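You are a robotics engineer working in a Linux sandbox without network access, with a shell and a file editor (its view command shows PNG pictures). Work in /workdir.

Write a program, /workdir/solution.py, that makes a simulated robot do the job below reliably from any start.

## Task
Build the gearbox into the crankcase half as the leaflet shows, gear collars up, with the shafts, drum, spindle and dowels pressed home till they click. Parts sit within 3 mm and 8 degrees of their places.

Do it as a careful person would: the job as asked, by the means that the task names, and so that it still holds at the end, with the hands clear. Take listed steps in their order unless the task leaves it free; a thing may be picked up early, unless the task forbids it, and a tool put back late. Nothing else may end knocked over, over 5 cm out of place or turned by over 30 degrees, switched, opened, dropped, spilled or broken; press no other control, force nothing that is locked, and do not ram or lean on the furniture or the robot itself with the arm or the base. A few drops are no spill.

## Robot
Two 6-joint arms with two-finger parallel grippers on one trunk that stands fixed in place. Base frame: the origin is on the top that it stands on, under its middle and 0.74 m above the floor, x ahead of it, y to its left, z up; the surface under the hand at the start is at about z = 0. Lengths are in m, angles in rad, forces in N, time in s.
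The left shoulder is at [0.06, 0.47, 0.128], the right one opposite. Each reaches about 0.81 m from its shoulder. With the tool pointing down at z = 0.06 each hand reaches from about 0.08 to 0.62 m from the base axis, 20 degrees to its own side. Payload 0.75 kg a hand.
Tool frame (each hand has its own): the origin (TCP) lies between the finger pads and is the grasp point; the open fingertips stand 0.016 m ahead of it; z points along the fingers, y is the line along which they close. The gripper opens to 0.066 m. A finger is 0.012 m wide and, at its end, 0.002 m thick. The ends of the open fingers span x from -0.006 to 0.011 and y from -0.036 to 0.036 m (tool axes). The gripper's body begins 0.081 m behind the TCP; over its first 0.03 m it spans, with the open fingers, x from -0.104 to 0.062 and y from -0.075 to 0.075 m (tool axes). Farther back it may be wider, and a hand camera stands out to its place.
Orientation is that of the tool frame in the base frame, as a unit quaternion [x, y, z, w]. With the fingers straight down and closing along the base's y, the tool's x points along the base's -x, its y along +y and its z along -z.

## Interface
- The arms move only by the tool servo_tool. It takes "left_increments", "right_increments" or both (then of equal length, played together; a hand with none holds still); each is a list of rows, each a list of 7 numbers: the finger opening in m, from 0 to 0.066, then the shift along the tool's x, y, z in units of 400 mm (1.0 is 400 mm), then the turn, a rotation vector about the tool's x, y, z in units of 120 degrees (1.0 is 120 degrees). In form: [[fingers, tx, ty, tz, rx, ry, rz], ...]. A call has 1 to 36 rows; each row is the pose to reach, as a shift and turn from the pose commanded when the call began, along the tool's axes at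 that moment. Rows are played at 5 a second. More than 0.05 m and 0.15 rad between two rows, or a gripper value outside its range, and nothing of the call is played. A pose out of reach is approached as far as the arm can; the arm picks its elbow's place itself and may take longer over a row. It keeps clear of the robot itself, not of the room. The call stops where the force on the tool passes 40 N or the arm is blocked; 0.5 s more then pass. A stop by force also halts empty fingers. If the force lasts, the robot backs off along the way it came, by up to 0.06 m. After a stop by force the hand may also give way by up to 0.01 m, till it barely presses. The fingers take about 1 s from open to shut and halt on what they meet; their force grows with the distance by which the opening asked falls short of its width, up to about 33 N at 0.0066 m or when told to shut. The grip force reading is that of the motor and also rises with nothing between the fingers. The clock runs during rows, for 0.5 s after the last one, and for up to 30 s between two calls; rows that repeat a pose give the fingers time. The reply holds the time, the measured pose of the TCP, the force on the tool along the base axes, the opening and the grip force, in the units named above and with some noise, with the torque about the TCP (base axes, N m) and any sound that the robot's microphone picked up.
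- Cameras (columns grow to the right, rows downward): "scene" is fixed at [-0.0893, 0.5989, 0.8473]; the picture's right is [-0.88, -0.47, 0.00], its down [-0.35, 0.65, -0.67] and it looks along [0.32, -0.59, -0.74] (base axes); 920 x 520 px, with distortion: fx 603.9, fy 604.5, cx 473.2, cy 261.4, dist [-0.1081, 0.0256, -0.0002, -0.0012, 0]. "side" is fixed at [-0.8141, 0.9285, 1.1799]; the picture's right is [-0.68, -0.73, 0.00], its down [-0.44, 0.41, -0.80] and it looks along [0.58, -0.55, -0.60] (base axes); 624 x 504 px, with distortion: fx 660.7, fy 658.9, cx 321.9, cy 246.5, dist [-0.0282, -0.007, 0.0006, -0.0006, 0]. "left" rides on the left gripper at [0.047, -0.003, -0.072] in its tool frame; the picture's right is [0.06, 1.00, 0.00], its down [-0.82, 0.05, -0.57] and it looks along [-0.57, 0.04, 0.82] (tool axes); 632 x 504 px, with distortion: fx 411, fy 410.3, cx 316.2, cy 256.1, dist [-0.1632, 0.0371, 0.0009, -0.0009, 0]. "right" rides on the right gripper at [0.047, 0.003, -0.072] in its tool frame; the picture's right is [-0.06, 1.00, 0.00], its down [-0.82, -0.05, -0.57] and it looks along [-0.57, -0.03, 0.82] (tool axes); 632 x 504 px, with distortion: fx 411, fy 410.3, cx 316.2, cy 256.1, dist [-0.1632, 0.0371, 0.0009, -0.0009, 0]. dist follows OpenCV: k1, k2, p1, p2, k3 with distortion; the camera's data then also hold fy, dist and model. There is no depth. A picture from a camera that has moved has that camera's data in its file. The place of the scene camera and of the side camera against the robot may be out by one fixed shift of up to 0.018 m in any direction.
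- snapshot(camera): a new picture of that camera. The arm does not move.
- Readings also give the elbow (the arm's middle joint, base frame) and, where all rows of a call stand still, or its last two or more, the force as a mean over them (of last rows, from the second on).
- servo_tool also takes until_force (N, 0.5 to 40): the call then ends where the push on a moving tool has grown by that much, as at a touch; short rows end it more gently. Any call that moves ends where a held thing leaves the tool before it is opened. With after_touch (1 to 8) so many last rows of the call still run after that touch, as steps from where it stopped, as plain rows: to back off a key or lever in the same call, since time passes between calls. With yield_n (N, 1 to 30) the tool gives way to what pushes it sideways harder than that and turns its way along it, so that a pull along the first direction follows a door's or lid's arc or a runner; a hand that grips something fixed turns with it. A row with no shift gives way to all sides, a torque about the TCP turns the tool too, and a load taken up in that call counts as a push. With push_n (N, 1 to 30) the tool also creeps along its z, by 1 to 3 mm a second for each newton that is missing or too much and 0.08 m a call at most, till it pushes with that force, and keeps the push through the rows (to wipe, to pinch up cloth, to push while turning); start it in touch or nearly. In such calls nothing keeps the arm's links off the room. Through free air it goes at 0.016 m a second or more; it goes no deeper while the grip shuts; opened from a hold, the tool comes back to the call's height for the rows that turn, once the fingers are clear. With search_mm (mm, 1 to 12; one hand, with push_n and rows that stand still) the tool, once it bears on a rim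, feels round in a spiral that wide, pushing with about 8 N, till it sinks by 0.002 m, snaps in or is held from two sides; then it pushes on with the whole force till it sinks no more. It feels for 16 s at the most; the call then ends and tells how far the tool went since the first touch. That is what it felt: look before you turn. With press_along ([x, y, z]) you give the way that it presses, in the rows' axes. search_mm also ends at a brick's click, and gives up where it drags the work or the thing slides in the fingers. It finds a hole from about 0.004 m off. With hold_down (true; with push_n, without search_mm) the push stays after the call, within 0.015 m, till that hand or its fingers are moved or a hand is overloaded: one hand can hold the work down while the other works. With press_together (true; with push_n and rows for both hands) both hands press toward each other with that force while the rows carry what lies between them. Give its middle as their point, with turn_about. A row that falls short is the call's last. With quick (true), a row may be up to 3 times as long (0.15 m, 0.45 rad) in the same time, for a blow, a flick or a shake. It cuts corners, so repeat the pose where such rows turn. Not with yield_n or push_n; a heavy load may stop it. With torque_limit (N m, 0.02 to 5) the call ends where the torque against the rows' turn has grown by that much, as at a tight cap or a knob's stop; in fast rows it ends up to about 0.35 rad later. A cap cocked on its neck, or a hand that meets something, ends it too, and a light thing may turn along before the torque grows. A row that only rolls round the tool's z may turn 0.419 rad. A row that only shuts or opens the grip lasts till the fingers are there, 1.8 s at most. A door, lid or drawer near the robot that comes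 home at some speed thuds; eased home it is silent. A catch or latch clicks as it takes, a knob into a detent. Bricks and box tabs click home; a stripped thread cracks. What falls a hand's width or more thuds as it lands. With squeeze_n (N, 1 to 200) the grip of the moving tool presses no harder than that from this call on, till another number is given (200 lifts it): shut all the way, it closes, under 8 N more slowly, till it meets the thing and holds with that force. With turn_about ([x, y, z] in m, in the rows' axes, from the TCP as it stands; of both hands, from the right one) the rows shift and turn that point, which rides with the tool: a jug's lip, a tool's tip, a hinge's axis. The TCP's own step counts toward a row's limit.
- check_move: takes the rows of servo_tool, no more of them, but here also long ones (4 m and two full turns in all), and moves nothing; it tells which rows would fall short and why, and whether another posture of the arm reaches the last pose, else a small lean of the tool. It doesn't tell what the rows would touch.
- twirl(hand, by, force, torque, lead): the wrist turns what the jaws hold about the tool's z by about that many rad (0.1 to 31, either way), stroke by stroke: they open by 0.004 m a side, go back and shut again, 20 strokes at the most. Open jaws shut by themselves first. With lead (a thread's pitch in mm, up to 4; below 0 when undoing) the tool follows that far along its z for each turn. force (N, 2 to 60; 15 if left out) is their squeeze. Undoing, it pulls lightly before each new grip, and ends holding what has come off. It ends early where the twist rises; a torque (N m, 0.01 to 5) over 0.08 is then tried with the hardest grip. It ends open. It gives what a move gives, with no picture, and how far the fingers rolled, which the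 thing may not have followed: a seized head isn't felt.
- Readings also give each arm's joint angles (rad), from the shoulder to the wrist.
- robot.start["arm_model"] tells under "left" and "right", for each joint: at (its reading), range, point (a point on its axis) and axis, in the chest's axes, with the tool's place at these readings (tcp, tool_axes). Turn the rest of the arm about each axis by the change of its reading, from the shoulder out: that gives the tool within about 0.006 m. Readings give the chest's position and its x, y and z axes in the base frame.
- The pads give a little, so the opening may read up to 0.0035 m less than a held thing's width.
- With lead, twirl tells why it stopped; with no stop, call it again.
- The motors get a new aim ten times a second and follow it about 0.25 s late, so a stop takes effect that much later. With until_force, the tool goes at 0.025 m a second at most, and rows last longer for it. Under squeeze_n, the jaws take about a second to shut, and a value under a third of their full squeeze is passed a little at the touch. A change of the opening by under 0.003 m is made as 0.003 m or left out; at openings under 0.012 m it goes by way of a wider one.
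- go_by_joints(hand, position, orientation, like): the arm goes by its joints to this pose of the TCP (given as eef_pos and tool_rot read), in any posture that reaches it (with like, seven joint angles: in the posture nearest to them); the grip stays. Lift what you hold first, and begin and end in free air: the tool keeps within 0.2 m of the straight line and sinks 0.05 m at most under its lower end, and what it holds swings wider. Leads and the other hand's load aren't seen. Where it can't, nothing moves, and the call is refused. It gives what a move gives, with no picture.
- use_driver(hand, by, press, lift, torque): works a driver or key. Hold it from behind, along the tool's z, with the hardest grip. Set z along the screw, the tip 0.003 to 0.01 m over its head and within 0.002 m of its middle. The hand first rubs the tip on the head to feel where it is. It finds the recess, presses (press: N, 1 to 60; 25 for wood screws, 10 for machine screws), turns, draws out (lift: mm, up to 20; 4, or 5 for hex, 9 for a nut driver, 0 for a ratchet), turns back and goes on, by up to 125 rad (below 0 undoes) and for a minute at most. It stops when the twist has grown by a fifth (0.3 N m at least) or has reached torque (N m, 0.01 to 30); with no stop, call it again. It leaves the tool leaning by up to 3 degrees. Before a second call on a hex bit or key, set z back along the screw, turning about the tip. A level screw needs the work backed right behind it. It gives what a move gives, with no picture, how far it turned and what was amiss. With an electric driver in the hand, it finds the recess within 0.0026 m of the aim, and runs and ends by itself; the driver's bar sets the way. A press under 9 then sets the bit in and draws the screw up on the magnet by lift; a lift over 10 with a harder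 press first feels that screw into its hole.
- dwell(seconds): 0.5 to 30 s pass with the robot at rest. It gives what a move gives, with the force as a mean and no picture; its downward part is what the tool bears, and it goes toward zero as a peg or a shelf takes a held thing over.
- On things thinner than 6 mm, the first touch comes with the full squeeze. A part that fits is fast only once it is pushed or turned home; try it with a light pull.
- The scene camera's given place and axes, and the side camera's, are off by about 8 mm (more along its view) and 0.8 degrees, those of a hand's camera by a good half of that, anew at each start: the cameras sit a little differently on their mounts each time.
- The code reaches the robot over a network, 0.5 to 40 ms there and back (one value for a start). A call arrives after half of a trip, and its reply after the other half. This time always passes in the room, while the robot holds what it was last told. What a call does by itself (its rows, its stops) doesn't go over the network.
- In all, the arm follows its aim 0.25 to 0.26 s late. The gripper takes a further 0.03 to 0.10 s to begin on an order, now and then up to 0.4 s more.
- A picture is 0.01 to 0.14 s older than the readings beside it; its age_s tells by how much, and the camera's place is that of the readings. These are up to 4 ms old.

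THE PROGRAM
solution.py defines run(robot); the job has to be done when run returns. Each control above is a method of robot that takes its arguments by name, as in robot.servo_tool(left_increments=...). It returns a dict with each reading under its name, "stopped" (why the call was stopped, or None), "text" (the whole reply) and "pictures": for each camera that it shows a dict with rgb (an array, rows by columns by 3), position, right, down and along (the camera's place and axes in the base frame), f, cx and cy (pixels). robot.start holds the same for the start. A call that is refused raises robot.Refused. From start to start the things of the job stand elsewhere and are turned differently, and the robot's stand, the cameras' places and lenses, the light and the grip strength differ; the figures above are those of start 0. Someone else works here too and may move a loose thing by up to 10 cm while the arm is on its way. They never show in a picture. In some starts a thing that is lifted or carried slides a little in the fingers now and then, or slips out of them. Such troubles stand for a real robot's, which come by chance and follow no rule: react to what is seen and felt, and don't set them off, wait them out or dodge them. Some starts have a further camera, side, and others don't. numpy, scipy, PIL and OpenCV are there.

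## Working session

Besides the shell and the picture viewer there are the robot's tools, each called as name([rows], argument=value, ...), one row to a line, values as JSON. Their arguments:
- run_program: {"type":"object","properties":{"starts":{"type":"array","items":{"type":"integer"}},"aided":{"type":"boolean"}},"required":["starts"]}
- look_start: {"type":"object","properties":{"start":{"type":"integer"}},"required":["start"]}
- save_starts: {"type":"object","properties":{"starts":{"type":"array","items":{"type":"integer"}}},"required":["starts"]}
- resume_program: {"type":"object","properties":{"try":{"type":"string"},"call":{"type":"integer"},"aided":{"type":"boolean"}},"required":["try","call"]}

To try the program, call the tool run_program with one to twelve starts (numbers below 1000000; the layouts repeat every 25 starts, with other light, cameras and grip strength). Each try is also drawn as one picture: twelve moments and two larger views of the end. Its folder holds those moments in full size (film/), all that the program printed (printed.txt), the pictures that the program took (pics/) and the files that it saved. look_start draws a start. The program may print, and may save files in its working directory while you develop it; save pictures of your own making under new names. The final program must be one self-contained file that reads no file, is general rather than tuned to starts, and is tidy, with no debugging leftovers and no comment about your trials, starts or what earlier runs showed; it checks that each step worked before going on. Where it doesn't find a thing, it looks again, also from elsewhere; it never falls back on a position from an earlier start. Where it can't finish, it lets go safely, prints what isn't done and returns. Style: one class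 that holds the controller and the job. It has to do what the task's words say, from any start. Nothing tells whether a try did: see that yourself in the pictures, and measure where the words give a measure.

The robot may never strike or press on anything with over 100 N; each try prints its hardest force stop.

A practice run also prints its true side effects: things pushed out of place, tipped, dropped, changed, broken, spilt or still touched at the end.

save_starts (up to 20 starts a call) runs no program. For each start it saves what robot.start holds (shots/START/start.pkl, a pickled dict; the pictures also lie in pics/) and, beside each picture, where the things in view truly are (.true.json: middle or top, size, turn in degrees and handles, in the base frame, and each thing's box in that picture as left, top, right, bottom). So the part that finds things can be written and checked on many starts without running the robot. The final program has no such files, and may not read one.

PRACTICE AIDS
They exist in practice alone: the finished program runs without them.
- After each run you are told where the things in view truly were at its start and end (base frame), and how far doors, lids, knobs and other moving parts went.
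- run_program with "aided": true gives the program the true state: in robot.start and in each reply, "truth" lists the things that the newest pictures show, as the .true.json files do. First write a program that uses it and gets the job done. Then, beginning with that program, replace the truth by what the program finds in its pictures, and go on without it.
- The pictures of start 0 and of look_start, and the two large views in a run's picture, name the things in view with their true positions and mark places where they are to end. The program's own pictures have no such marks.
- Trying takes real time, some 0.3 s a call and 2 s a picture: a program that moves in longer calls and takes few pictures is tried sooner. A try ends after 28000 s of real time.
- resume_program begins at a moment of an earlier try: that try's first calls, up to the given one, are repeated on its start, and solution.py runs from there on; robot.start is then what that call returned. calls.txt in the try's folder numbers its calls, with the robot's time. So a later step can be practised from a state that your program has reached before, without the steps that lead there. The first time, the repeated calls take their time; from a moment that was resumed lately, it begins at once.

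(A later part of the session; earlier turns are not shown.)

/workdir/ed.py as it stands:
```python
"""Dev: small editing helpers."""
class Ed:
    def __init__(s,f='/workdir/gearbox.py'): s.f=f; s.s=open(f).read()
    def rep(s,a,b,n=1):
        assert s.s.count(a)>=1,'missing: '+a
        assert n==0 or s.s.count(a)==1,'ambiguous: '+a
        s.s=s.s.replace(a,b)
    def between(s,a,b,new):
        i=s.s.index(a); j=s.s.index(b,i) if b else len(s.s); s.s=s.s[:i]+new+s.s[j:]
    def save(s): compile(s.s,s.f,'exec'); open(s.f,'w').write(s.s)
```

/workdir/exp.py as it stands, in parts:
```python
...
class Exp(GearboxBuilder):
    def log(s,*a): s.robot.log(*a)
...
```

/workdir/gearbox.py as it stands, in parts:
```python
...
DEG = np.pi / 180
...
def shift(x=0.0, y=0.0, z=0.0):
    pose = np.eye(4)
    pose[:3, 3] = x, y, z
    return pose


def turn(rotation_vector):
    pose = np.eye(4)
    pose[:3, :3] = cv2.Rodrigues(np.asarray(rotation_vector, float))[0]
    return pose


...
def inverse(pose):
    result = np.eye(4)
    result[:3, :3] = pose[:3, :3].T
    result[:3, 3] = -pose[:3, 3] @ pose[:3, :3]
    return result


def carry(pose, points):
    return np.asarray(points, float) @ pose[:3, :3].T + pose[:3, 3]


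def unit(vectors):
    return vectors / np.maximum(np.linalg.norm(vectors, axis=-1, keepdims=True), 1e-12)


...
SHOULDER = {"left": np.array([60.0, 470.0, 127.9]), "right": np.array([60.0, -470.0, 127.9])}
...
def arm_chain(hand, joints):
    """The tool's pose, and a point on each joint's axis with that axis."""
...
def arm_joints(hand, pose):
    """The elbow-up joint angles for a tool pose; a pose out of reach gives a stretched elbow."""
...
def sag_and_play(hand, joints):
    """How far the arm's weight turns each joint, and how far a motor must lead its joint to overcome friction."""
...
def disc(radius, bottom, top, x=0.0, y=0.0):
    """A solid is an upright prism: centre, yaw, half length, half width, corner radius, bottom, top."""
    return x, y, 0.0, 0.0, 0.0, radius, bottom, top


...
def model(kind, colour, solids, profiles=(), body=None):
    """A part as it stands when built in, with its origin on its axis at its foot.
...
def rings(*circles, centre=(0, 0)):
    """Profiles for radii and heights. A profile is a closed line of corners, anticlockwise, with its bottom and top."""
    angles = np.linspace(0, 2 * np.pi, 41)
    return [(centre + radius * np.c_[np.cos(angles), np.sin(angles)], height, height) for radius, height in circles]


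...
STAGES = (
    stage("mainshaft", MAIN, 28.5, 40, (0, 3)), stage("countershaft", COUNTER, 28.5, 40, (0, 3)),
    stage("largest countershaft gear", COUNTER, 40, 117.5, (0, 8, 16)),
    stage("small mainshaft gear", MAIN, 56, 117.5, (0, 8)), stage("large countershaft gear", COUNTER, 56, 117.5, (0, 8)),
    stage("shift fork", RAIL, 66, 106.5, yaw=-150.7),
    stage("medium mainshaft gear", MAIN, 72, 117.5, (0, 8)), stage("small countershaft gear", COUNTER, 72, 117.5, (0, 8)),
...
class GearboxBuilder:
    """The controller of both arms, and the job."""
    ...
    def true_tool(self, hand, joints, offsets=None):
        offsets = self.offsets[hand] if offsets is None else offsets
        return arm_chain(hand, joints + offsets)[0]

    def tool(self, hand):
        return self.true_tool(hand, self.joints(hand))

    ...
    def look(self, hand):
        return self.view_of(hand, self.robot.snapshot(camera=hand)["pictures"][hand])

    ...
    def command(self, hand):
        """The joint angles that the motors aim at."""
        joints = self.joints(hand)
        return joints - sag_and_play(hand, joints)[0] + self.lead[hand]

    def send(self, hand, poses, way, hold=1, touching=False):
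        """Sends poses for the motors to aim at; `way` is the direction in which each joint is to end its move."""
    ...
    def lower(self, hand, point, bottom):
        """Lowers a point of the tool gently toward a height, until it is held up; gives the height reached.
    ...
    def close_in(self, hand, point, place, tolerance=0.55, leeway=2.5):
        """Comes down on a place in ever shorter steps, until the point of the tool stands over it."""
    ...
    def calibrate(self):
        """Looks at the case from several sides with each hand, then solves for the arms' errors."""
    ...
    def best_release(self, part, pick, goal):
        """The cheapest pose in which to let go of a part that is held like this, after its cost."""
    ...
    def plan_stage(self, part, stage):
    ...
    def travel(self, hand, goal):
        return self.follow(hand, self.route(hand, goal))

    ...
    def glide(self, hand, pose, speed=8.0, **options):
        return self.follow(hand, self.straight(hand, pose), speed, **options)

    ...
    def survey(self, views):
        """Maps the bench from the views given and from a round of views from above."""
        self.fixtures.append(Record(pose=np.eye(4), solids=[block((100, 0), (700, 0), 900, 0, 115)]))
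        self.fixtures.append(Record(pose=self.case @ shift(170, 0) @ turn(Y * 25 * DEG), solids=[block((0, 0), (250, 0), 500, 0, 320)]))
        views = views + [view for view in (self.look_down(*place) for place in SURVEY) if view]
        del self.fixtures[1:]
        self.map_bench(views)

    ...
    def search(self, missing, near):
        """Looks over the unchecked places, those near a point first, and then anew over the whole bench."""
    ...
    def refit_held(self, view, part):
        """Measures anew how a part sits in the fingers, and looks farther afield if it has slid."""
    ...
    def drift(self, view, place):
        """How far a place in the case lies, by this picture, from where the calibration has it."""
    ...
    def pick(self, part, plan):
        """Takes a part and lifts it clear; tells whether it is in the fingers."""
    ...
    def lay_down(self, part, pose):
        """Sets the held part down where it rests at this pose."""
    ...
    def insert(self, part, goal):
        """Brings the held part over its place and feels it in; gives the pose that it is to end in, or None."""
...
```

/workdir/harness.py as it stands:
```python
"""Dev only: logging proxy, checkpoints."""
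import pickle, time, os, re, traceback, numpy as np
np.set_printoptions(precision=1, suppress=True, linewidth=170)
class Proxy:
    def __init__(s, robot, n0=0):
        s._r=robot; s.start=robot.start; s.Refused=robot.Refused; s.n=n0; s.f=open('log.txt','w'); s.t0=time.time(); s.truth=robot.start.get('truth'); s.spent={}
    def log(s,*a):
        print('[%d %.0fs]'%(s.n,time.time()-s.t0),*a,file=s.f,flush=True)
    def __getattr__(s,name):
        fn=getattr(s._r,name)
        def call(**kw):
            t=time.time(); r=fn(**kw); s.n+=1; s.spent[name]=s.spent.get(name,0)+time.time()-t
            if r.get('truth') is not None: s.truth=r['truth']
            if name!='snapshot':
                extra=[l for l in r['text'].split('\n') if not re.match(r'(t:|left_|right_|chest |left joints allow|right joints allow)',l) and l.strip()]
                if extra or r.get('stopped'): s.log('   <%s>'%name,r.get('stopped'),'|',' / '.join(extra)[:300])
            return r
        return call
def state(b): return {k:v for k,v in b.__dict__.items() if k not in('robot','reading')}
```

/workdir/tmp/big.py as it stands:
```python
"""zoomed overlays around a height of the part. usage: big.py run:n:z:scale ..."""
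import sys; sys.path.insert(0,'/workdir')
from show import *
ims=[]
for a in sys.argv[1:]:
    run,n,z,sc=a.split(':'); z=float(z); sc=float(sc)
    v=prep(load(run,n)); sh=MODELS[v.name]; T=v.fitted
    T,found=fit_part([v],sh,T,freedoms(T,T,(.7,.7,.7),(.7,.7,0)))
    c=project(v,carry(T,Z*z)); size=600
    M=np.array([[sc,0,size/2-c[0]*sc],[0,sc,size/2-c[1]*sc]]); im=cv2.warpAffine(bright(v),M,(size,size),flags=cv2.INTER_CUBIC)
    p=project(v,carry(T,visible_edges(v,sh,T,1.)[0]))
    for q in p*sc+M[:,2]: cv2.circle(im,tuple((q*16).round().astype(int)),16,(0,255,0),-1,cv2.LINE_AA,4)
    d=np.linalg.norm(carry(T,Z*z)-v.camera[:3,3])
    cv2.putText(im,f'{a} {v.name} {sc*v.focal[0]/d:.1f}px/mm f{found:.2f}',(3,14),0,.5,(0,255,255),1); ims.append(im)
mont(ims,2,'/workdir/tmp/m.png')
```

View /workdir/tmp/m.png

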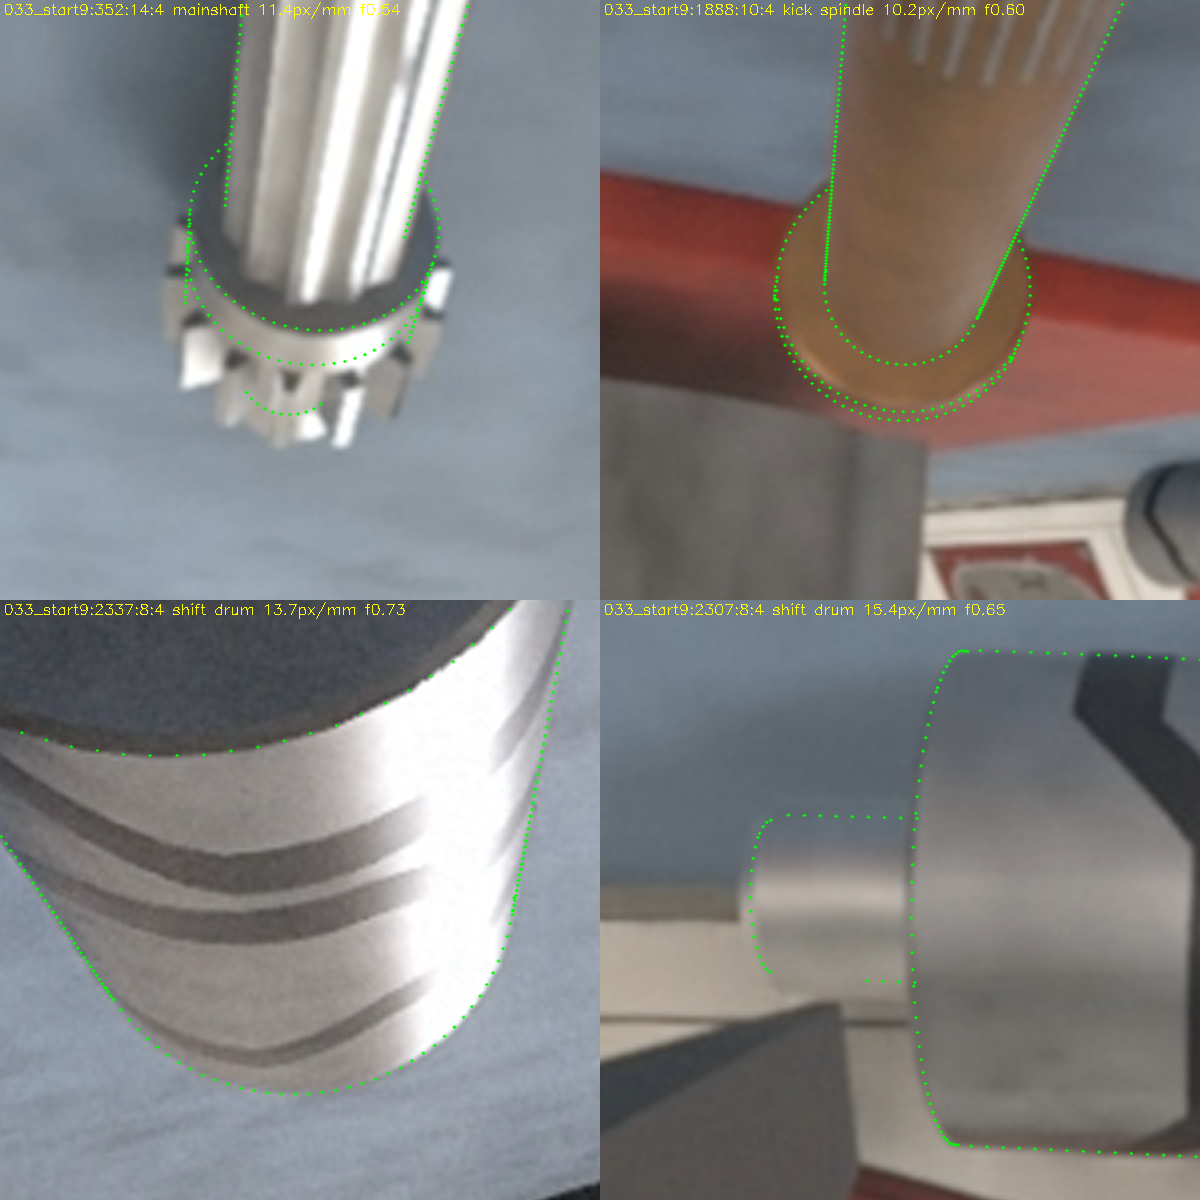

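```bash
cd /workdir && cp gearbox.py tmp/gearbox_v5.py && python - <<'EOF'
from ed import Ed
e=Ed()
e.rep('''    return model("shaft", colour, [disc(5, 0, 11.5), *solids], rings((4.6, 0), *circles))''','''    return model("shaft", colour, [disc(6, 0, 11.5), *solids], rings((5.9, 0), *circles))''')
e.rep('''[disc(5, 0, 12), disc(15, 12, 68), disc(6, 68, 80)],
                        rings((4.7, 0), (5, 12), (15, 12)''','''[disc(6, 0, 12), disc(15, 12, 68), disc(6, 68, 80)],
                        rings((5.7, 0), (6, 12), (15, 12)''')
e.rep('rings((5.8, 39.7), centre=place)','rings((6.2, 39.8), centre=place)')
e.between('    def slide(self','    def lower(self','''    def slide(self, hand, point, places, speed=2.5, **options):
        """Brings a point of the tool through places nearby by shifts alone, which the arm follows best."""
        joints, lead, way, poses = self.joints(hand), self.lead[hand], np.zeros(6), []
        aim, corners = arm_chain(hand, self.command(hand))[0], np.vstack([carry(self.tool(hand), point), places])
        for target in np.concatenate([np.linspace(start, end, min(int(np.linalg.norm(end - start) / speed) + 2, 30))[1:]
                                      for start, end in zip(corners, corners[1:])]):
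            sag, play = sag_and_play(hand, joints)
            for _ in range(25):
                lead = (arm_joints(hand, aim) + sag - joints + np.pi) % (2 * np.pi) - np.pi
                step = lead - np.clip(lead, -play, play)
                miss = target - carry(self.true_tool(hand, joints + step), point)
                if np.linalg.norm(miss) < 0.1:
                    break
                aim = shift(*0.8 * miss) @ aim
            joints, way = joints + step, np.sign(step)
            poses.append(aim)
        return self.send(hand, poses, way, **options)

''')
e.save()
EOF
python tmp/big.py 033_start6:321:5:5 033_start6:80:12:4 033_start9:2307:8:4 033_start9:2307:74:4
cat > bed.py <<'EOF'
"""Dev: insertion testbed."""
from exp import *
class Bed(Exp):
    def slide(s,*a,**k): return GearboxBuilder.slide(s,*a,**k)
    def trial(s,part,mouth,theta,d,e,down,err,u):
        hand=part.hand; m=mouth[:3,3]
        tilted=shift(*m)@turn(np.cross(Z,u)*theta*DEG)@shift(*-m)@mouth
        s.glide(hand,shift(*(Z*15-d*u))@tilted@part.grip,5)
        view=s.look(hand); g0=part.grip; GearboxBuilder.refit_held(s,view,part); slid=np.linalg.norm(inverse(part.grip)[:3,3]-inverse(g0)[:3,3])
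        foot,place=inverse(part.grip)[:3,3],m+GearboxBuilder.drift(s,view,m)
        M=np.array([u,np.cross(Z,u),Z]); aim=place+M.T@np.r_[err,0]
        at=lambda: M@(carry(s.tool(hand),foot)-place)
        GearboxBuilder.close_in(s,hand,foot,aim-d*u+Z*3.5,0.7,2.0); p0=at()
        s.slide(hand,foot,[aim-d*u-Z*down*0.6,aim+e*u-Z*down],1.2,touching=True); p1=at(); F=s.reading[hand+'_wrist_force']
        p2=p1
        if p1[2]<-0.3:
            here=carry(s.tool(hand),foot)
            s.glide(hand,shift(*(here+0.5*u-m-Z*5))@mouth@part.grip,1.5,touching=True); p2=at()
        ok=p2[2]<-4
        s.log('TRIAL',part.name[:5],theta,d,e,down,'err',np.array(err),'p0',p0,'p1',p1,'p2',p2,'OK' if ok else 'no','F',M@F,'slid %.1f'%slid)
        s.glide(hand,shift(z=12-p2[2])@s.tool(hand),5)
        return ok
def bed(robot,stages,variants,n):
    b=Bed(Proxy(robot)); rng=np.random.default_rng(1)
    try:
        b.survey(b.calibrate())
        for k in stages:
            part,stage=b.parts[k],STAGES[k]
            for _ in range(4):
                b.search(lambda: part.pose is None,b.case[:3,3]*[1,1,0])
                plan=b.plan_stage(part,stage)
                if b.pick(part,plan):
                    if plan.goal.entry is None: b.lay_down(part,plan.goal.pose)
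                    else: break
            goal=plan.goal; hand=part.hand; _,release=b.best_release(part,part,goal)
            mouth=shift(z=goal.entry-release[2,3])@release
            b.travel(hand,shift(z=35)@mouth@part.grip); b.refit_held(b.look(hand),part)
            u=unit((mouth[:3,3]-SHOULDER[hand])*[1,1,0]); b.log('tool y . u',(mouth@part.grip)[:3,1]@u)
            for i in range(n):
                err=rng.normal(size=2)*0.5*(i>0)
                for v in variants: b.trial(part,mouth,*v,err,u)
            b.glide(hand,shift(z=20)@b.tool(hand)); b.lay_down(part,part.pose)
    except Exception:
        b.log(traceback.format_exc()); print(traceback.format_exc()[-600:])
EOF
cat > solution.py <<'EOF'
import sys; sys.path.insert(0,'/workdir')
from bed import *
def run(robot):
    V=[(0,0,0,6),(0,2,2,4),(4,2,2,4),(8,2,2,4),(6,3,3,5)]
    k=int(os.getcwd().split('start')[-1])
    bed(robot,{2:[1],3:[13],5:[0],6:[1],9:[13],8:[14]}[k],V,8)
EOF
```

```text
(no output)
```

View /workdir/tmp/m.png

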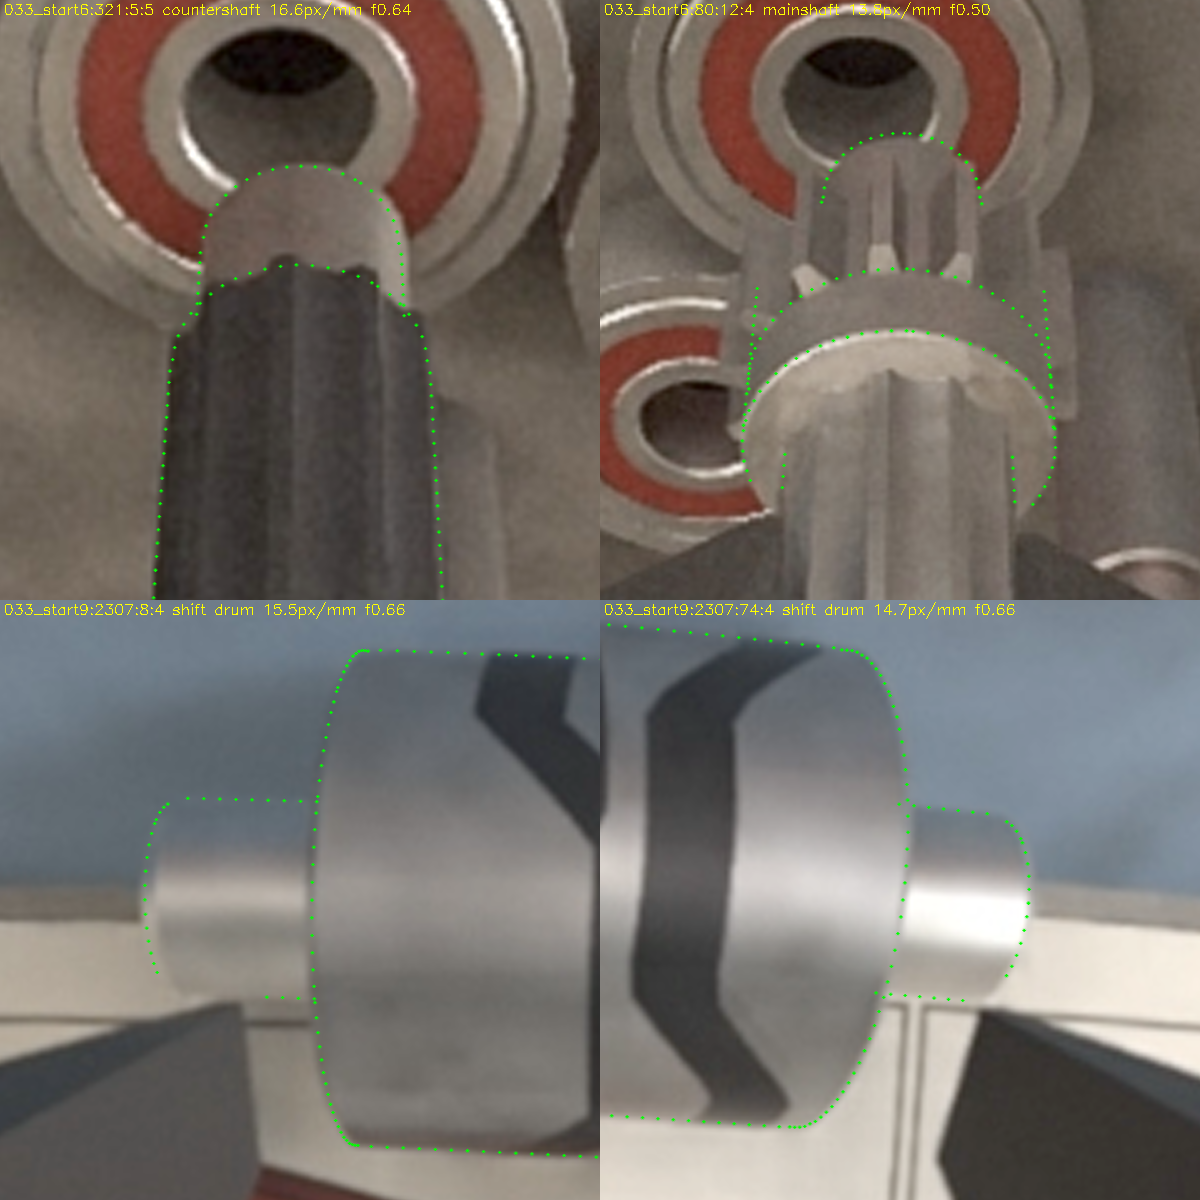

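run_program(starts=[2,3,5,6,9,8])

```text
start 2: the program ran to its end; ended at 779 s after 499 calls; force stops 0; side effects: none; picture: runs/034_start2/film.png
truly, at the start (base frame, m): largest countershaft gear middle [0.177, -0.093, 0.008], turned 113.0 degrees; large countershaft gear middle [0.22, -0.19, 0.008], turned -56.0 degrees; small countershaft gear middle [0.213, -0.34, 0.008], turned -80.0 degrees; smallest countershaft gear middle [0.512, -0.389, 0.007], turned 168.0 degrees; small mainshaft gear middle [0.273, -0.112, 0.008], turned 51.0 degrees; medium mainshaft gear middle [0.276, 0.243, 0.008], turned -151.0 degrees; large mainshaft gear middle [0.229, 0.085, 0.007], turned 102.0 degrees; kick pinion middle [0.587, 0.268, 0.005], turned -76.0 degrees; shift fork middle [0.118, 0.295, 0.008], turned -55.0 degrees; shift fork middle [0.521, 0.005, 0.008], turned -123.0 degrees; thrust washer middle [0.408, -0.262, 0.025], turned -101.0 degrees; thrust washer middle [0.398, -0.317, 0.025], turned -101.0 degrees; oil strainer middle [0.351, -0.317, 0.033], turned -101.0 degrees; mainshaft middle [0.464, 0.343, 0.051], turned -97.0 degrees; countershaft middle [0.458, 0.293, 0.051], turned -97.0 degrees; shift drum middle [0.151, 0.088, 0.015], turned -58.0 degrees
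truly, at the end (base frame, m): largest countershaft gear middle [0.177, -0.093, 0.008], turned 113.0 degrees; large countershaft gear middle [0.22, -0.19, 0.008], turned -56.0 degrees; small countershaft gear middle [0.213, -0.34, 0.008], turned -80.0 degrees; smallest countershaft gear middle [0.512, -0.389, 0.007], turned 168.0 degrees; small mainshaft gear middle [0.273, -0.112, 0.008], turned 51.0 degrees; medium mainshaft gear middle [0.274, 0.242, 0.008], turned -150.0 degrees; large mainshaft gear middle [0.229, 0.085, 0.007], turned 102.0 degrees; kick pinion middle [0.587, 0.268, 0.005], turned -76.0 degrees; shift fork middle [0.118, 0.295, 0.008], turned -55.0 degrees; shift fork middle [0.521, 0.005, 0.008], turned -123.0 degrees; thrust washer middle [0.408, -0.262, 0.025], turned -101.0 degrees; thrust washer middle [0.398, -0.317, 0.025], turned -101.0 degrees; oil strainer middle [0.351, -0.317, 0.033], turned -101.0 degrees; mainshaft middle [0.462, 0.343, 0.051], turned -96.0 degrees; countershaft middle [0.298, 0.257, 0.008], turned -160.0 degrees; shift drum middle [0.151, 0.088, 0.015], turned -58.0 degrees

start 3: the program ran to its end; ended at 771 s after 508 calls; force stops 0; side effects: none; picture: runs/034_start3/film.png
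truly, at the start (base frame, m): largest countershaft gear middle [0.168, -0.218, 0.008], turned 89.0 degrees; large countershaft gear middle [0.612, -0.259, 0.008], turned -4.0 degrees; small countershaft gear middle [0.199, -0.353, 0.008], turned 31.0 degrees; smallest countershaft gear middle [0.359, -0.424, 0.007], turned 67.0 degrees; small mainshaft gear middle [0.602, 0.341, 0.008], turned -12.0 degrees; medium mainshaft gear middle [0.251, 0.0, 0.008], turned 156.0 degrees; large mainshaft gear middle [0.145, 0.223, 0.007], turned -76.0 degrees; kick pinion middle [0.514, 0.103, 0.005], turned 34.0 degrees; shift fork middle [0.234, 0.3, 0.008], turned -140.0 degrees; shift fork middle [0.137, 0.023, 0.008], turned 93.0 degrees; thrust washer middle [0.423, -0.24, 0.025], turned -101.0 degrees; thrust washer middle [0.413, -0.295, 0.025], turned -101.0 degrees; oil strainer middle [0.366, -0.294, 0.033], turned -101.0 degrees; mainshaft middle [0.497, 0.346, 0.051], turned -91.0 degrees; countershaft middle [0.497, 0.296, 0.051], turned -91.0 degrees; shift drum middle [0.377, 0.238, 0.015], turned -48.0 degrees
truly, at the end (base frame, m): largest countershaft gear middle [0.168, -0.218, 0.008], turned 89.0 degrees; large countershaft gear middle [0.612, -0.259, 0.008], turned -4.0 degrees; small countershaft gear middle [0.199, -0.353, 0.008], turned 31.0 degrees; smallest countershaft gear middle [0.359, -0.424, 0.007], turned 67.0 degrees; small mainshaft gear middle [0.602, 0.341, 0.008], turned -12.0 degrees; large mainshaft gear middle [0.145, 0.223, 0.007], turned -76.0 degrees; kick pinion middle [0.514, 0.103, 0.005], turned 34.0 degrees; shift fork middle [0.234, 0.3, 0.008], turned -140.0 degrees; shift fork middle [0.137, 0.023, 0.008], turned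 93.0 degrees; thrust washer middle [0.423, -0.24, 0.025], turned -101.0 degrees; thrust washer middle [0.413, -0.295, 0.025], turned -101.0 degrees; oil strainer middle [0.366, -0.294, 0.033], turned -101.0 degrees; mainshaft middle [0.497, 0.347, 0.051], turned -92.0 degrees; countershaft middle [0.495, 0.297, 0.051], turned -92.0 degrees; shift drum middle [0.377, 0.238, 0.015], turned -48.0 degrees; kick spindle middle [0.491, 0.187, 0.058], turned -78.0 degrees

start 5: the program ran to its end; ended at 913 s after 874 calls; force stops 6, the hardest at 40 N; side effects: none; picture: runs/034_start5/film.png
truly, at the start (base frame, m): largest countershaft gear middle [0.437, -0.386, 0.008], turned 146.0 degrees; large countershaft gear middle [0.06, -0.117, 0.008], turned 46.0 degrees; small countershaft gear middle [0.215, -0.243, 0.008], turned 92.0 degrees; smallest countershaft gear middle [0.282, -0.221, 0.007], turned 0.0 degrees; small mainshaft gear middle [0.334, 0.314, 0.008], turned 92.0 degrees; medium mainshaft gear middle [0.312, 0.259, 0.008], turned 22.0 degrees; large mainshaft gear middle [0.102, 0.056, 0.007], turned -81.0 degrees; kick pinion middle [0.172, 0.171, 0.005], turned -123.0 degrees; shift fork middle [0.281, 0.186, 0.008], turned -29.0 degrees; shift fork middle [0.213, -0.054, 0.008], turned -44.0 degrees; thrust washer middle [0.58, -0.238, 0.025], turned -86.0 degrees; thrust washer middle [0.584, -0.294, 0.025], turned -86.0 degrees; oil strainer middle [0.539, -0.305, 0.033], turned -86.0 degrees; mainshaft middle [0.494, 0.335, 0.051], turned -81.0 degrees; countershaft middle [0.501, 0.286, 0.051], turned -81.0 degrees; shift drum middle [0.428, 0.192, 0.015], turned 123.0 degrees
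truly, at the end (base frame, m): largest countershaft gear middle [0.437, -0.386, 0.008], turned 146.0 degrees; large countershaft gear middle [0.06, -0.117, 0.008], turned 46.0 degrees; small countershaft gear middle [0.215, -0.243, 0.008], turned 92.0 degrees; smallest countershaft gear middle [0.282, -0.221, 0.007], turned 0.0 degrees; small mainshaft gear middle [0.334, 0.314, 0.008], turned 92.0 degrees; medium mainshaft gear middle [0.312, 0.259, 0.008], turned 22.0 degrees; large mainshaft gear middle [0.102, 0.056, 0.007], turned -81.0 degrees; kick pinion middle [0.172, 0.171, 0.005], turned -123.0 degrees; shift fork middle [0.281, 0.186, 0.008], turned -29.0 degrees; shift fork middle [0.213, -0.054, 0.008], turned -44.0 degrees; thrust washer middle [0.58, -0.238, 0.025], turned -86.0 degrees; thrust washer middle [0.584, -0.294, 0.025], turned -86.0 degrees; oil strainer middle [0.539, -0.305, 0.033], turned -86.0 degrees; mainshaft middle [0.489, 0.368, 0.021], turned 127.0 degrees; countershaft middle [0.501, 0.286, 0.051], turned -81.0 degrees; shift drum middle [0.428, 0.192, 0.015], turned 123.0 degrees

start 6: the program ran to its end; ended at 728 s after 462 calls; force stops 0; side effects: none; picture: runs/034_start6/film.png
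truly, at the start (base frame, m): largest countershaft gear middle [0.219, -0.204, 0.008], turned 96.0 degrees; large countershaft gear middle [0.105, -0.031, 0.008], turned 88.0 degrees; small countershaft gear middle [0.315, -0.359, 0.008], turned 63.0 degrees; smallest countershaft gear middle [0.568, -0.325, 0.007], turned 1.0 degrees; small mainshaft gear middle [0.219, 0.176, 0.008], turned -155.0 degrees; medium mainshaft gear middle [0.305, 0.198, 0.008], turned -120.0 degrees; large mainshaft gear middle [0.27, 0.315, 0.007], turned -94.0 degrees; kick pinion middle [0.194, 0.253, 0.005], turned 144.0 degrees; shift fork middle [0.163, 0.043, 0.008], turned -90.0 degrees; shift fork middle [0.084, 0.071, 0.008], turned -20.0 degrees; thrust washer middle [0.448, -0.202, 0.025], turned -90.0 degrees; thrust washer middle [0.448, -0.258, 0.025], turned -90.0 degrees; oil strainer middle [0.402, -0.266, 0.033], turned -90.0 degrees; mainshaft middle [0.43, 0.356, 0.051], turned -89.0 degrees; countershaft middle [0.431, 0.306, 0.051], turned -89.0 degrees; shift drum middle [0.421, 0.095, 0.023], turned 141.0 degrees
truly, at the end (base frame, m): largest countershaft gear middle [0.219, -0.204, 0.008], turned 96.0 degrees; large countershaft gear middle [0.105, -0.031, 0.008], turned 88.0 degrees; small countershaft gear middle [0.315, -0.359, 0.008], turned 63.0 degrees; smallest countershaft gear middle [0.568, -0.325, 0.007], turned 1.0 degrees; small mainshaft gear middle [0.219, 0.176, 0.008], turned -155.0 degrees; medium mainshaft gear middle [0.305, 0.198, 0.008], turned -120.0 degrees; large mainshaft gear middle [0.27, 0.315, 0.007], turned -94.0 degrees; kick pinion middle [0.194, 0.253, 0.005], turned 144.0 degrees; shift fork middle [0.163, 0.043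, 0.008], turned -90.0 degrees; shift fork middle [0.084, 0.071, 0.008], turned -20.0 degrees; thrust washer middle [0.448, -0.202, 0.025], turned -90.0 degrees; thrust washer middle [0.448, -0.258, 0.025], turned -90.0 degrees; oil strainer middle [0.402, -0.266, 0.033], turned -90.0 degrees; mainshaft middle [0.429, 0.357, 0.051], turned -88.0 degrees; countershaft middle [0.314, 0.277, 0.007], turned -155.0 degrees; shift drum middle [0.421, 0.095, 0.023], turned 141.0 degrees

start 9: the program ran to its end; ended at 732 s after 504 calls; force stops 0; side effects: none; picture: runs/034_start9/film.png
truly, at the start (base frame, m): largest countershaft gear middle [0.288, -0.306, 0.008], turned -44.0 degrees; large countershaft gear middle [0.427, -0.411, 0.008], turned -96.0 degrees; small countershaft gear middle [0.202, -0.145, 0.008], turned -171.0 degrees; smallest countershaft gear middle [0.473, -0.079, 0.007], turned 40.0 degrees; small mainshaft gear middle [0.222, 0.051, 0.008], turned 73.0 degrees; medium mainshaft gear middle [0.097, -0.021, 0.008], turned -45.0 degrees; large mainshaft gear middle [0.291, 0.31, 0.007], turned 94.0 degrees; kick pinion middle [0.476, 0.085, 0.005], turned 120.0 degrees; shift fork middle [0.587, 0.272, 0.008], turned 63.0 degrees; shift fork middle [0.082, 0.15, 0.008], turned 168.0 degrees; thrust washer middle [0.45, -0.216, 0.025], turned -92.0 degrees; thrust washer middle [0.448, -0.272, 0.025], turned -92.0 degrees; oil strainer middle [0.401, -0.278, 0.033], turned -92.0 degrees; mainshaft middle [0.384, 0.338, 0.051], turned -79.0 degrees; countershaft middle [0.394, 0.289, 0.051], turned -79.0 degrees; shift drum middle [0.514, 0.0, 0.015], turned 178.0 degrees
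truly, at the end (base frame, m): largest countershaft gear middle [0.288, -0.306, 0.008], turned -44.0 degrees; large countershaft gear middle [0.427, -0.411, 0.008], turned -96.0 degrees; small countershaft gear middle [0.202, -0.145, 0.008], turned -171.0 degrees; smallest countershaft gear middle [0.473, -0.079, 0.007], turned 40.0 degrees; small mainshaft gear middle [0.222, 0.051, 0.008], turned 73.0 degrees; medium mainshaft gear middle [0.097, -0.021, 0.008], turned -45.0 degrees; large mainshaft gear middle [0.291, 0.31, 0.007], turned 94.0 degrees; kick pinion middle [0.476, 0.085, 0.005], turned 120.0 degrees; shift fork middle [0.587, 0.272, 0.008], turned 63.0 degrees; shift fork middle [0.082, 0.15, 0.008], turned 168.0 degrees; thrust washer middle [0.45, -0.216, 0.025], turned -92.0 degrees; thrust washer middle [0.448, -0.272, 0.025], turned -92.0 degrees; oil strainer middle [0.401, -0.278, 0.033], turned -92.0 degrees; mainshaft middle [0.384, 0.339, 0.051], turned -79.0 degrees; countershaft middle [0.393, 0.289, 0.051], turned -79.0 degrees; shift drum middle [0.514, 0.0, 0.015], turned 178.0 degrees

start 8: the program ran to its end; ended at 725 s after 476 calls; force stops 0; side effects: none; picture: runs/034_start8/film.png
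truly, at the start (base frame, m): largest countershaft gear middle [0.201, -0.053, 0.008], turned -20.0 degrees; large countershaft gear middle [0.152, -0.152, 0.008], turned -160.0 degrees; small countershaft gear middle [0.178, -0.352, 0.008], turned -29.0 degrees; smallest countershaft gear middle [0.227, 0.071, 0.007], turned -176.0 degrees; small mainshaft gear middle [0.17, 0.254, 0.008], turned 75.0 degrees; medium mainshaft gear middle [0.344, 0.261, 0.008], turned 92.0 degrees; large mainshaft gear middle [0.266, 0.157, 0.007], turned -134.0 degrees; kick pinion middle [0.485, 0.222, 0.005], turned -160.0 degrees; shift fork middle [0.297, 0.353, 0.008], turned -121.0 degrees; shift fork middle [0.114, 0.076, 0.008], turned 168.0 degrees; thrust washer middle [0.474, -0.267, 0.025], turned -72.0 degrees; thrust washer middle [0.491, -0.321, 0.025], turned -72.0 degrees; oil strainer middle [0.45, -0.343, 0.033], turned -72.0 degrees; mainshaft middle [0.411, 0.348, 0.051], turned -87.0 degrees; countershaft middle [0.413, 0.298, 0.051], turned -87.0 degrees; shift drum middle [0.058, 0.28, 0.015], turned 12.0 degrees
truly, at the end (base frame, m): largest countershaft gear middle [0.201, -0.053, 0.008], turned -20.0 degrees; large countershaft gear middle [0.152, -0.152, 0.008], turned -160.0 degrees; small countershaft gear middle [0.178, -0.352, 0.008], turned -29.0 degrees; smallest countershaft gear middle [0.227, 0.071, 0.007], turned -176.0 degrees; small mainshaft gear middle [0.17, 0.254, 0.008], turned 75.0 degrees; medium mainshaft gear middle [0.344, 0.261, 0.008], turned 92.0 degrees; large mainshaft gear middle [0.266, 0.157, 0.007], turned -134.0 degrees; kick pinion middle [0.485, 0.222, 0.005], turned -160.0 degrees; shift fork middle [0.297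, 0.353, 0.008], turned -121.0 degrees; shift fork middle [0.114, 0.076, 0.008], turned 168.0 degrees; thrust washer middle [0.474, -0.267, 0.025], turned -72.0 degrees; thrust washer middle [0.491, -0.321, 0.025], turned -72.0 degrees; oil strainer middle [0.45, -0.343, 0.033], turned -72.0 degrees; mainshaft middle [0.411, 0.348, 0.051], turned -87.0 degrees; countershaft middle [0.413, 0.298, 0.051], turned -87.0 degrees; shift drum middle [0.058, 0.282, 0.015], turned 100.0 degrees
```

```bash
cd /workdir && cat > tmp/bedsum.py <<'EOF'
import sys,glob,re,collections
for f in sorted(glob.glob(f'/workdir/runs/{sys.argv[1]}*/log.txt')):
    d=collections.OrderedDict()
    for l in open(f):
        m=re.search(r'TRIAL (\S+) (.*?) err.* (OK|no) ',l)
        if m: d.setdefault((m.group(1),m.group(2)),[]).append('#' if m.group(3)=='OK' else '.')
        if 'tool y' in l or '] plan' in l: print('   ',l.strip()[:120])
    print(f.split('/')[-2],'  '.join(f'{k[0]} ({k[1]}) {"".join(v)}' for k,v in d.items()))
EOF
python tmp/bedsum.py 034; grep TRIAL runs/034_start2/log.txt | cut -c1-170 | head -42
```

```text
    [61 100s] plan countershaft [459.3 294.6  50. ] cost 2.3 left (110, 20) to [373.8 -39.6  28.5] 1s
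    [75 120s] tool y . u -0.10346145468393499
034_start2 count (0 0 0 6) ##......  count (0 2 2 4) ###.....  count (4 2 2 4) ........  count (8 2 2 4) ........  count (6 3 3 5) ........
    [62 104s] plan kick spindle [493.7 183.9  58. ] cost 2.2 left (20, 30) to [350.4 -79.3  28.5] 2s
    [75 122s] tool y . u 0.29538611207570653
034_start3 kick ( 0 0 0 6) ########  kick ( 0 2 2 4) ...#....  kick ( 4 2 2 4) #..#####  kick ( 8 2 2 4) ####.##.  kick ( 6 3 3 5) ##.#####
    [61 105s] plan mainshaft [499.7 333.6  50. ] cost 1.8 left (100, 20) to [380.6  -0.8  28.4] 2s
    [77 127s] tool y . u 0.05292229120558726
034_start5 mains (0 0 0 6) ##.#....  mains (0 2 2 4) ####...#  mains (4 2 2 4) .#..#..#  mains (8 2 2 4) #.......  mains (6 3 3 5) #.......
    [62 101s] plan countershaft [428.4 309.   50. ] cost 2.4 left (120, 20) to [325.5 -36.3  28.4] 1s
    [77 122s] tool y . u -0.035993547024072634
034_start6 count (0 0 0 6) ##.###.#  count (0 2 2 4) #.#..##.  count (4 2 2 4) ###.###.  count (8 2 2 4) ########  count (6 3 3 5) ########
    [62 106s] plan shift drum [ 51.3 284.7  15. ] cost 4.4 left (-167, 55) to [438.9 -12.4  28.3] 7s
    [78 127s] tool y . u 0.6780975552033494
034_start8 shift (0 0 0 6) #..##..#  shift (0 2 2 4) ........  shift (4 2 2 4) ...##.#.  shift (8 2 2 4) #.###.#.  shift (6 3 3 5) #####.##
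    [62 108s] plan kick spindle [415.1 182.3  58. ] cost 2.0 left (60, 20) to [302.8 -76.4  28.6] 1s
    [77 129s] tool y . u 0.4278749146553343
034_start9 kick ( 0 0 0 6) #.####..  kick ( 0 2 2 4) .#.##...  kick ( 4 2 2 4) #.#.#.#.  kick ( 8 2 2 4) ..#.....  kick ( 6 3 3 5) ####....
[87 129s] TRIAL count 0 0 0 6 err [0. 0.] p0 [1.4 0.1 5. ] p1 [ 0.  -1.  -6.1] p2 [ 0.3 -1.2 -9.8] OK F [7.3 0.4 0.7] slid 0.2
[98 138s] TRIAL count 0 2 2 4 err [0. 0.] p0 [-2.3  0.6  3.4] p1 [ 0.4 -1.5 -2.1] p2 [ 0.1 -1.8 -5.7] OK F [-11.1   0.5  -1.7] slid 3.4
[107 147s] TRIAL count 4 2 2 4 err [0. 0.] p0 [-1.9  0.4  3.9] p1 [ 1.5 -0.1 -0.6] p2 [ 2.  -0.9 -1. ] no F [2.9 0.8 5. ] slid 1.3
[119 155s] TRIAL count 8 2 2 4 err [0. 0.] p0 [-1.7 -0.5  3.4] p1 [-2.7 -0.7  4.5] p2 [-2.7 -0.7  4.5] no F [-5.   0.5 -1.5] slid 1.2
[132 165s] TRIAL count 6 3 3 5 err [0. 0.] p0 [-3.8  0.3  3.4] p1 [ 1.2 -1.8 -0.8] p2 [ 3.4 -3.9  0.4] no F [-18.2   0.6  -2.2] slid 0.4
[139 172s] TRIAL count 0 0 0 6 err [ 0.2 -0.7] p0 [-0.4 -0.4  5.3] p1 [ 0.6 -0.9 -4.8] p2 [ 0.3 -1.2 -8.4] OK F [ 4.9 -0.3  0.9] slid 0.3
[150 181s] TRIAL count 0 2 2 4 err [ 0.2 -0.7] p0 [-1.6 -0.8  3.9] p1 [ 1.4 -1.1 -0.6] p2 [-0.  -1.7 -4.2] OK F [-3.9  0.   0.8] slid 1.9
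[159 188s] TRIAL count 4 2 2 4 err [ 0.2 -0.7] p0 [-2.4 -0.2  3. ] p1 [ 0.7 -1.6 -1.8] p2 [ 1.3 -1.6 -0.9] no F [ 3.  -0.6  2.5] slid 1.7
[171 197s] TRIAL count 8 2 2 4 err [ 0.2 -0.7] p0 [-9.3 -0.9 13. ] p1 [-8.4 -0.7 11.3] p2 [-8.4 -0.7 11.3] no F [-3.7 -0.4  0.5] slid 0.2
[183 206s] TRIAL count 6 3 3 5 err [ 0.2 -0.7] p0 [-2.2 -0.9  0.5] p1 [ 2.2 -1.   0.5] p2 [ 2.2 -1.   0.5] no F [-18.3  -0.8  -3.1] slid 0.2
[192 213s] TRIAL count 0 0 0 6 err [0.5 0.2] p0 [ 0.7 -0.3  2.6] p1 [1.4 1.1 0.6] p2 [1.4 1.1 0.6] no F [ 9.  -0.8  3.6] slid 0.1
[200 220s] TRIAL count 0 2 2 4 err [0.5 0.2] p0 [-2.2  0.3  3.1] p1 [ 0.2 -1.4 -2.2] p2 [ 0.8 -0.9 -4.8] OK F [-11.9   1.   -1.5] slid 0.0
[211 231s] TRIAL count 4 2 2 4 err [0.5 0.2] p0 [-2.   0.1  4.9] p1 [ 2.6  0.2 -0.6] p2 [ 5.4  0.1 -0.2] no F [-12.2  -1.7   1.8] slid 0.4
[224 239s] TRIAL count 8 2 2 4 err [0.5 0.2] p0 [-14.2  -0.4   9.4] p1 [-13.6  -0.4  11.9] p2 [-13.6  -0.4  11.9] no F [-5.5 -1.1  0.4] slid 4.5
[233 247s] TRIAL count 6 3 3 5 err [0.5 0.2] p0 [ 1.8 -2.9 32.6] p1 [ 5.6 -2.9 33.5] p2 [ 5.6 -2.9 33.5] no F [-2.9  0.2 -5.3] slid 0.3
[241 255s] TRIAL count 0 0 0 6 err [-0.3  0.3] p0 [ 8.6 -1.2 35.5] p1 [10.4 -1.4 34.6] p2 [10.4 -1.4 34.6] no F [-4.2 -0.5 -8.1] slid 0.1
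[249 263s] TRIAL count 0 2 2 4 err [-0.3  0.3] p0 [ 9.8 -1.4 35.9] p1 [10.9 -1.2 34.2] p2 [10.9 -1.2 34.2] no F [-7.4 -1.  -8.6] slid 0.0
[258 273s] TRIAL count 4 2 2 4 err [-0.3  0.3] p0 [ 5.5 -1.3 33.5] p1 [ 7.  -1.3 27.8] p2 [ 7.  -1.3 27.8] no F [-5.1  0.8 -6.4] slid 0.1
[270 282s] TRIAL count 8 2 2 4 err [-0.3  0.3] p0 [-2.   0.1  8.3] p1 [-1.9  0.4  8. ] p2 [-1.9  0.4  8. ] no F [ 6.  -0.5  2.3] slid 0.1
[282 291s] TRIAL count 6 3 3 5 err [-0.3  0.3] p0 [ 0.2 -0.7  0. ] p1 [ 0.2 -0.8 -0.1] p2 [ 0.2 -0.8 -0.1] no F [ 1.7 -0.2  0.9] slid 0.7
[294 298s] TRIAL count 0 0 0 6 err [0.2 0.1] p0 [ 4.3 -0.7  8.8] p1 [ 4.2 -4.7  1.5] p2 [ 4.2 -4.7  1.5] no F [-7.3 -0.1 -3.4] slid 0.9
[304 309s] TRIAL count 0 2 2 4 err [0.2 0.1] p0 [11.7 -1.9 15. ] p1 [ 3.5 -1.   1.2] p2 [ 3.5 -1.   1.2] no F [ 8.8 -0.5  4.3] slid 0.2
[313 316s] TRIAL count 4 2 2 4 err [0.2 0.1] p0 [12.2 -1.  29.1] p1 [10.5 -1.2 27.1] p2 [10.5 -1.2 27.1] no F [8.1 0.2 1.4] slid 0.1
[325 327s] TRIAL count 8 2 2 4 err [0.2 0.1] p0 [ 0.1 -1.8 25.4] p1 [-1.3 -2.2 17.1] p2 [-1.3 -2.2 17.1] no F [-7.6 -0.9 -6.5] slid 0.1
[337 332s] TRIAL count 6 3 3 5 err [0.2 0.1] p0 [ 5.  -1.6 15.2] p1 [ 3.6 -0.4  5.4] p2 [ 3.6 -0.4  5.4] no F [ 8.7 -0.   2.2] slid 0.5
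[348 343s] TRIAL count 0 0 0 6 err [0.  0.3] p0 [ 8.4 -1.1 24.5] p1 [ 3.6 -0.8  5.7] p2 [ 3.6 -0.8  5.7] no F [8.3 0.2 4. ] slid 0.4
[357 350s] TRIAL count 0 2 2 4 err [0.  0.3] p0 [13.1 -1.6 25.3] p1 [10.6 -1.7 21.7] p2 [10.6 -1.7 21.7] no F [ 6.6 -0.5  1.1] slid 0.1
[365 357s] TRIAL count 4 2 2 4 err [0.  0.3] p0 [15.1 -0.9 35. ] p1 [14.5 -1.1 37.7] p2 [14.5 -1.1 37.7] no F [11.7  0.8  6.1] slid 0.1
[377 366s] TRIAL count 8 2 2 4 err [0.  0.3] p0 [ 1.8 -2.5 21.7] p1 [ 0.7 -2.2 15.1] p2 [ 0.7 -2.2 15.1] no F [-8.  -1.1 -5.9] slid 0.2
[389 372s] TRIAL count 6 3 3 5 err [0.  0.3] p0 [ 3.5 -1.  16.5] p1 [ 3.5 -1.2 10.9] p2 [ 3.5 -1.2 10.9] no F [11.7 -0.5  4.4] slid 0.1
[399 380s] TRIAL count 0 0 0 6 err [-0.4 -0.1] p0 [ 8.1  0.5 26.6] p1 [ 3.8 -0.   7. ] p2 [ 3.8 -0.   7. ] no F [10.  -0.   4.3] slid 0.5
[408 390s] TRIAL count 0 2 2 4 err [-0.4 -0.1] p0 [13.4 -0.8 26.2] p1 [ 3.5 -0.6  8.4] p2 [ 3.5 -0.6  8.4] no F [ 7.7 -0.7  4.6] slid 0.6
[417 400s] TRIAL count 4 2 2 4 err [-0.4 -0.1] p0 [14.  -1.  30.5] p1 [ 4.8 -0.7 14.6] p2 [ 4.8 -0.7 14.6] no F [8.7 0.6 4. ] slid 0.1
[429 405s] TRIAL count 8 2 2 4 err [-0.4 -0.1] p0 [ 3.5 -3.7  6.6] p1 [ 3.4 -4.9  7.9] p2 [ 3.4 -4.9  7.9] no F [8.7 0.2 3.1] slid 0.1
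[439 412s] TRIAL count 6 3 3 5 err [-0.4 -0.1] p0 [ 6.1 -6.8 18.3] p1 [ 6.9 -6.6 14.3] p2 [ 6.9 -6.6 14.3] no F [ 1.3  0.  -4.4] slid 0.5
[447 420s] TRIAL count 0 0 0 6 err [-0.2  0.3] p0 [13.9 -5.3 35.7] p1 [ 7.4 -3.2 17.4] p2 [ 7.4 -3.2 17.4] no F [ 7.4 -0.1  3.9] slid 0.3
[455 429s] TRIAL count 0 2 2 4 err [-0.2  0.3] p0 [15.6 -2.4 21.8] p1 [ 5.2 -1.3 10.8] p2 [ 5.2 -1.3 10.8] no F [ 7.6 -0.8  3.7] slid 0.2
[465 439s] TRIAL count 4 2 2 4 err [-0.2  0.3] p0 [ 9.   0.2 19.2] p1 [ 4.4 -0.7  2.8] p2 [ 4.4 -0.7  2.8] no F [ 9.5 -0.4  8. ] slid 0.2
[477 450s] TRIAL count 8 2 2 4 err [-0.2  0.3] p0 [ 0.3 -1.9 25.7] p1 [-1.  -1.4 17.1] p2 [-1.  -1.4 17.1] no F [-9.1  0.2 -7.1] slid 1.6
[489 457s] TRIAL count 6 3 3 5 err [-0.2  0.3] p0 [ 5.4 -5.8 17.5] p1 [ 5.2 -6.3 11.4] p2 [ 5.2 -6.3 11.4] no F [-6.1  0.4 -3.2] slid 0.0
```

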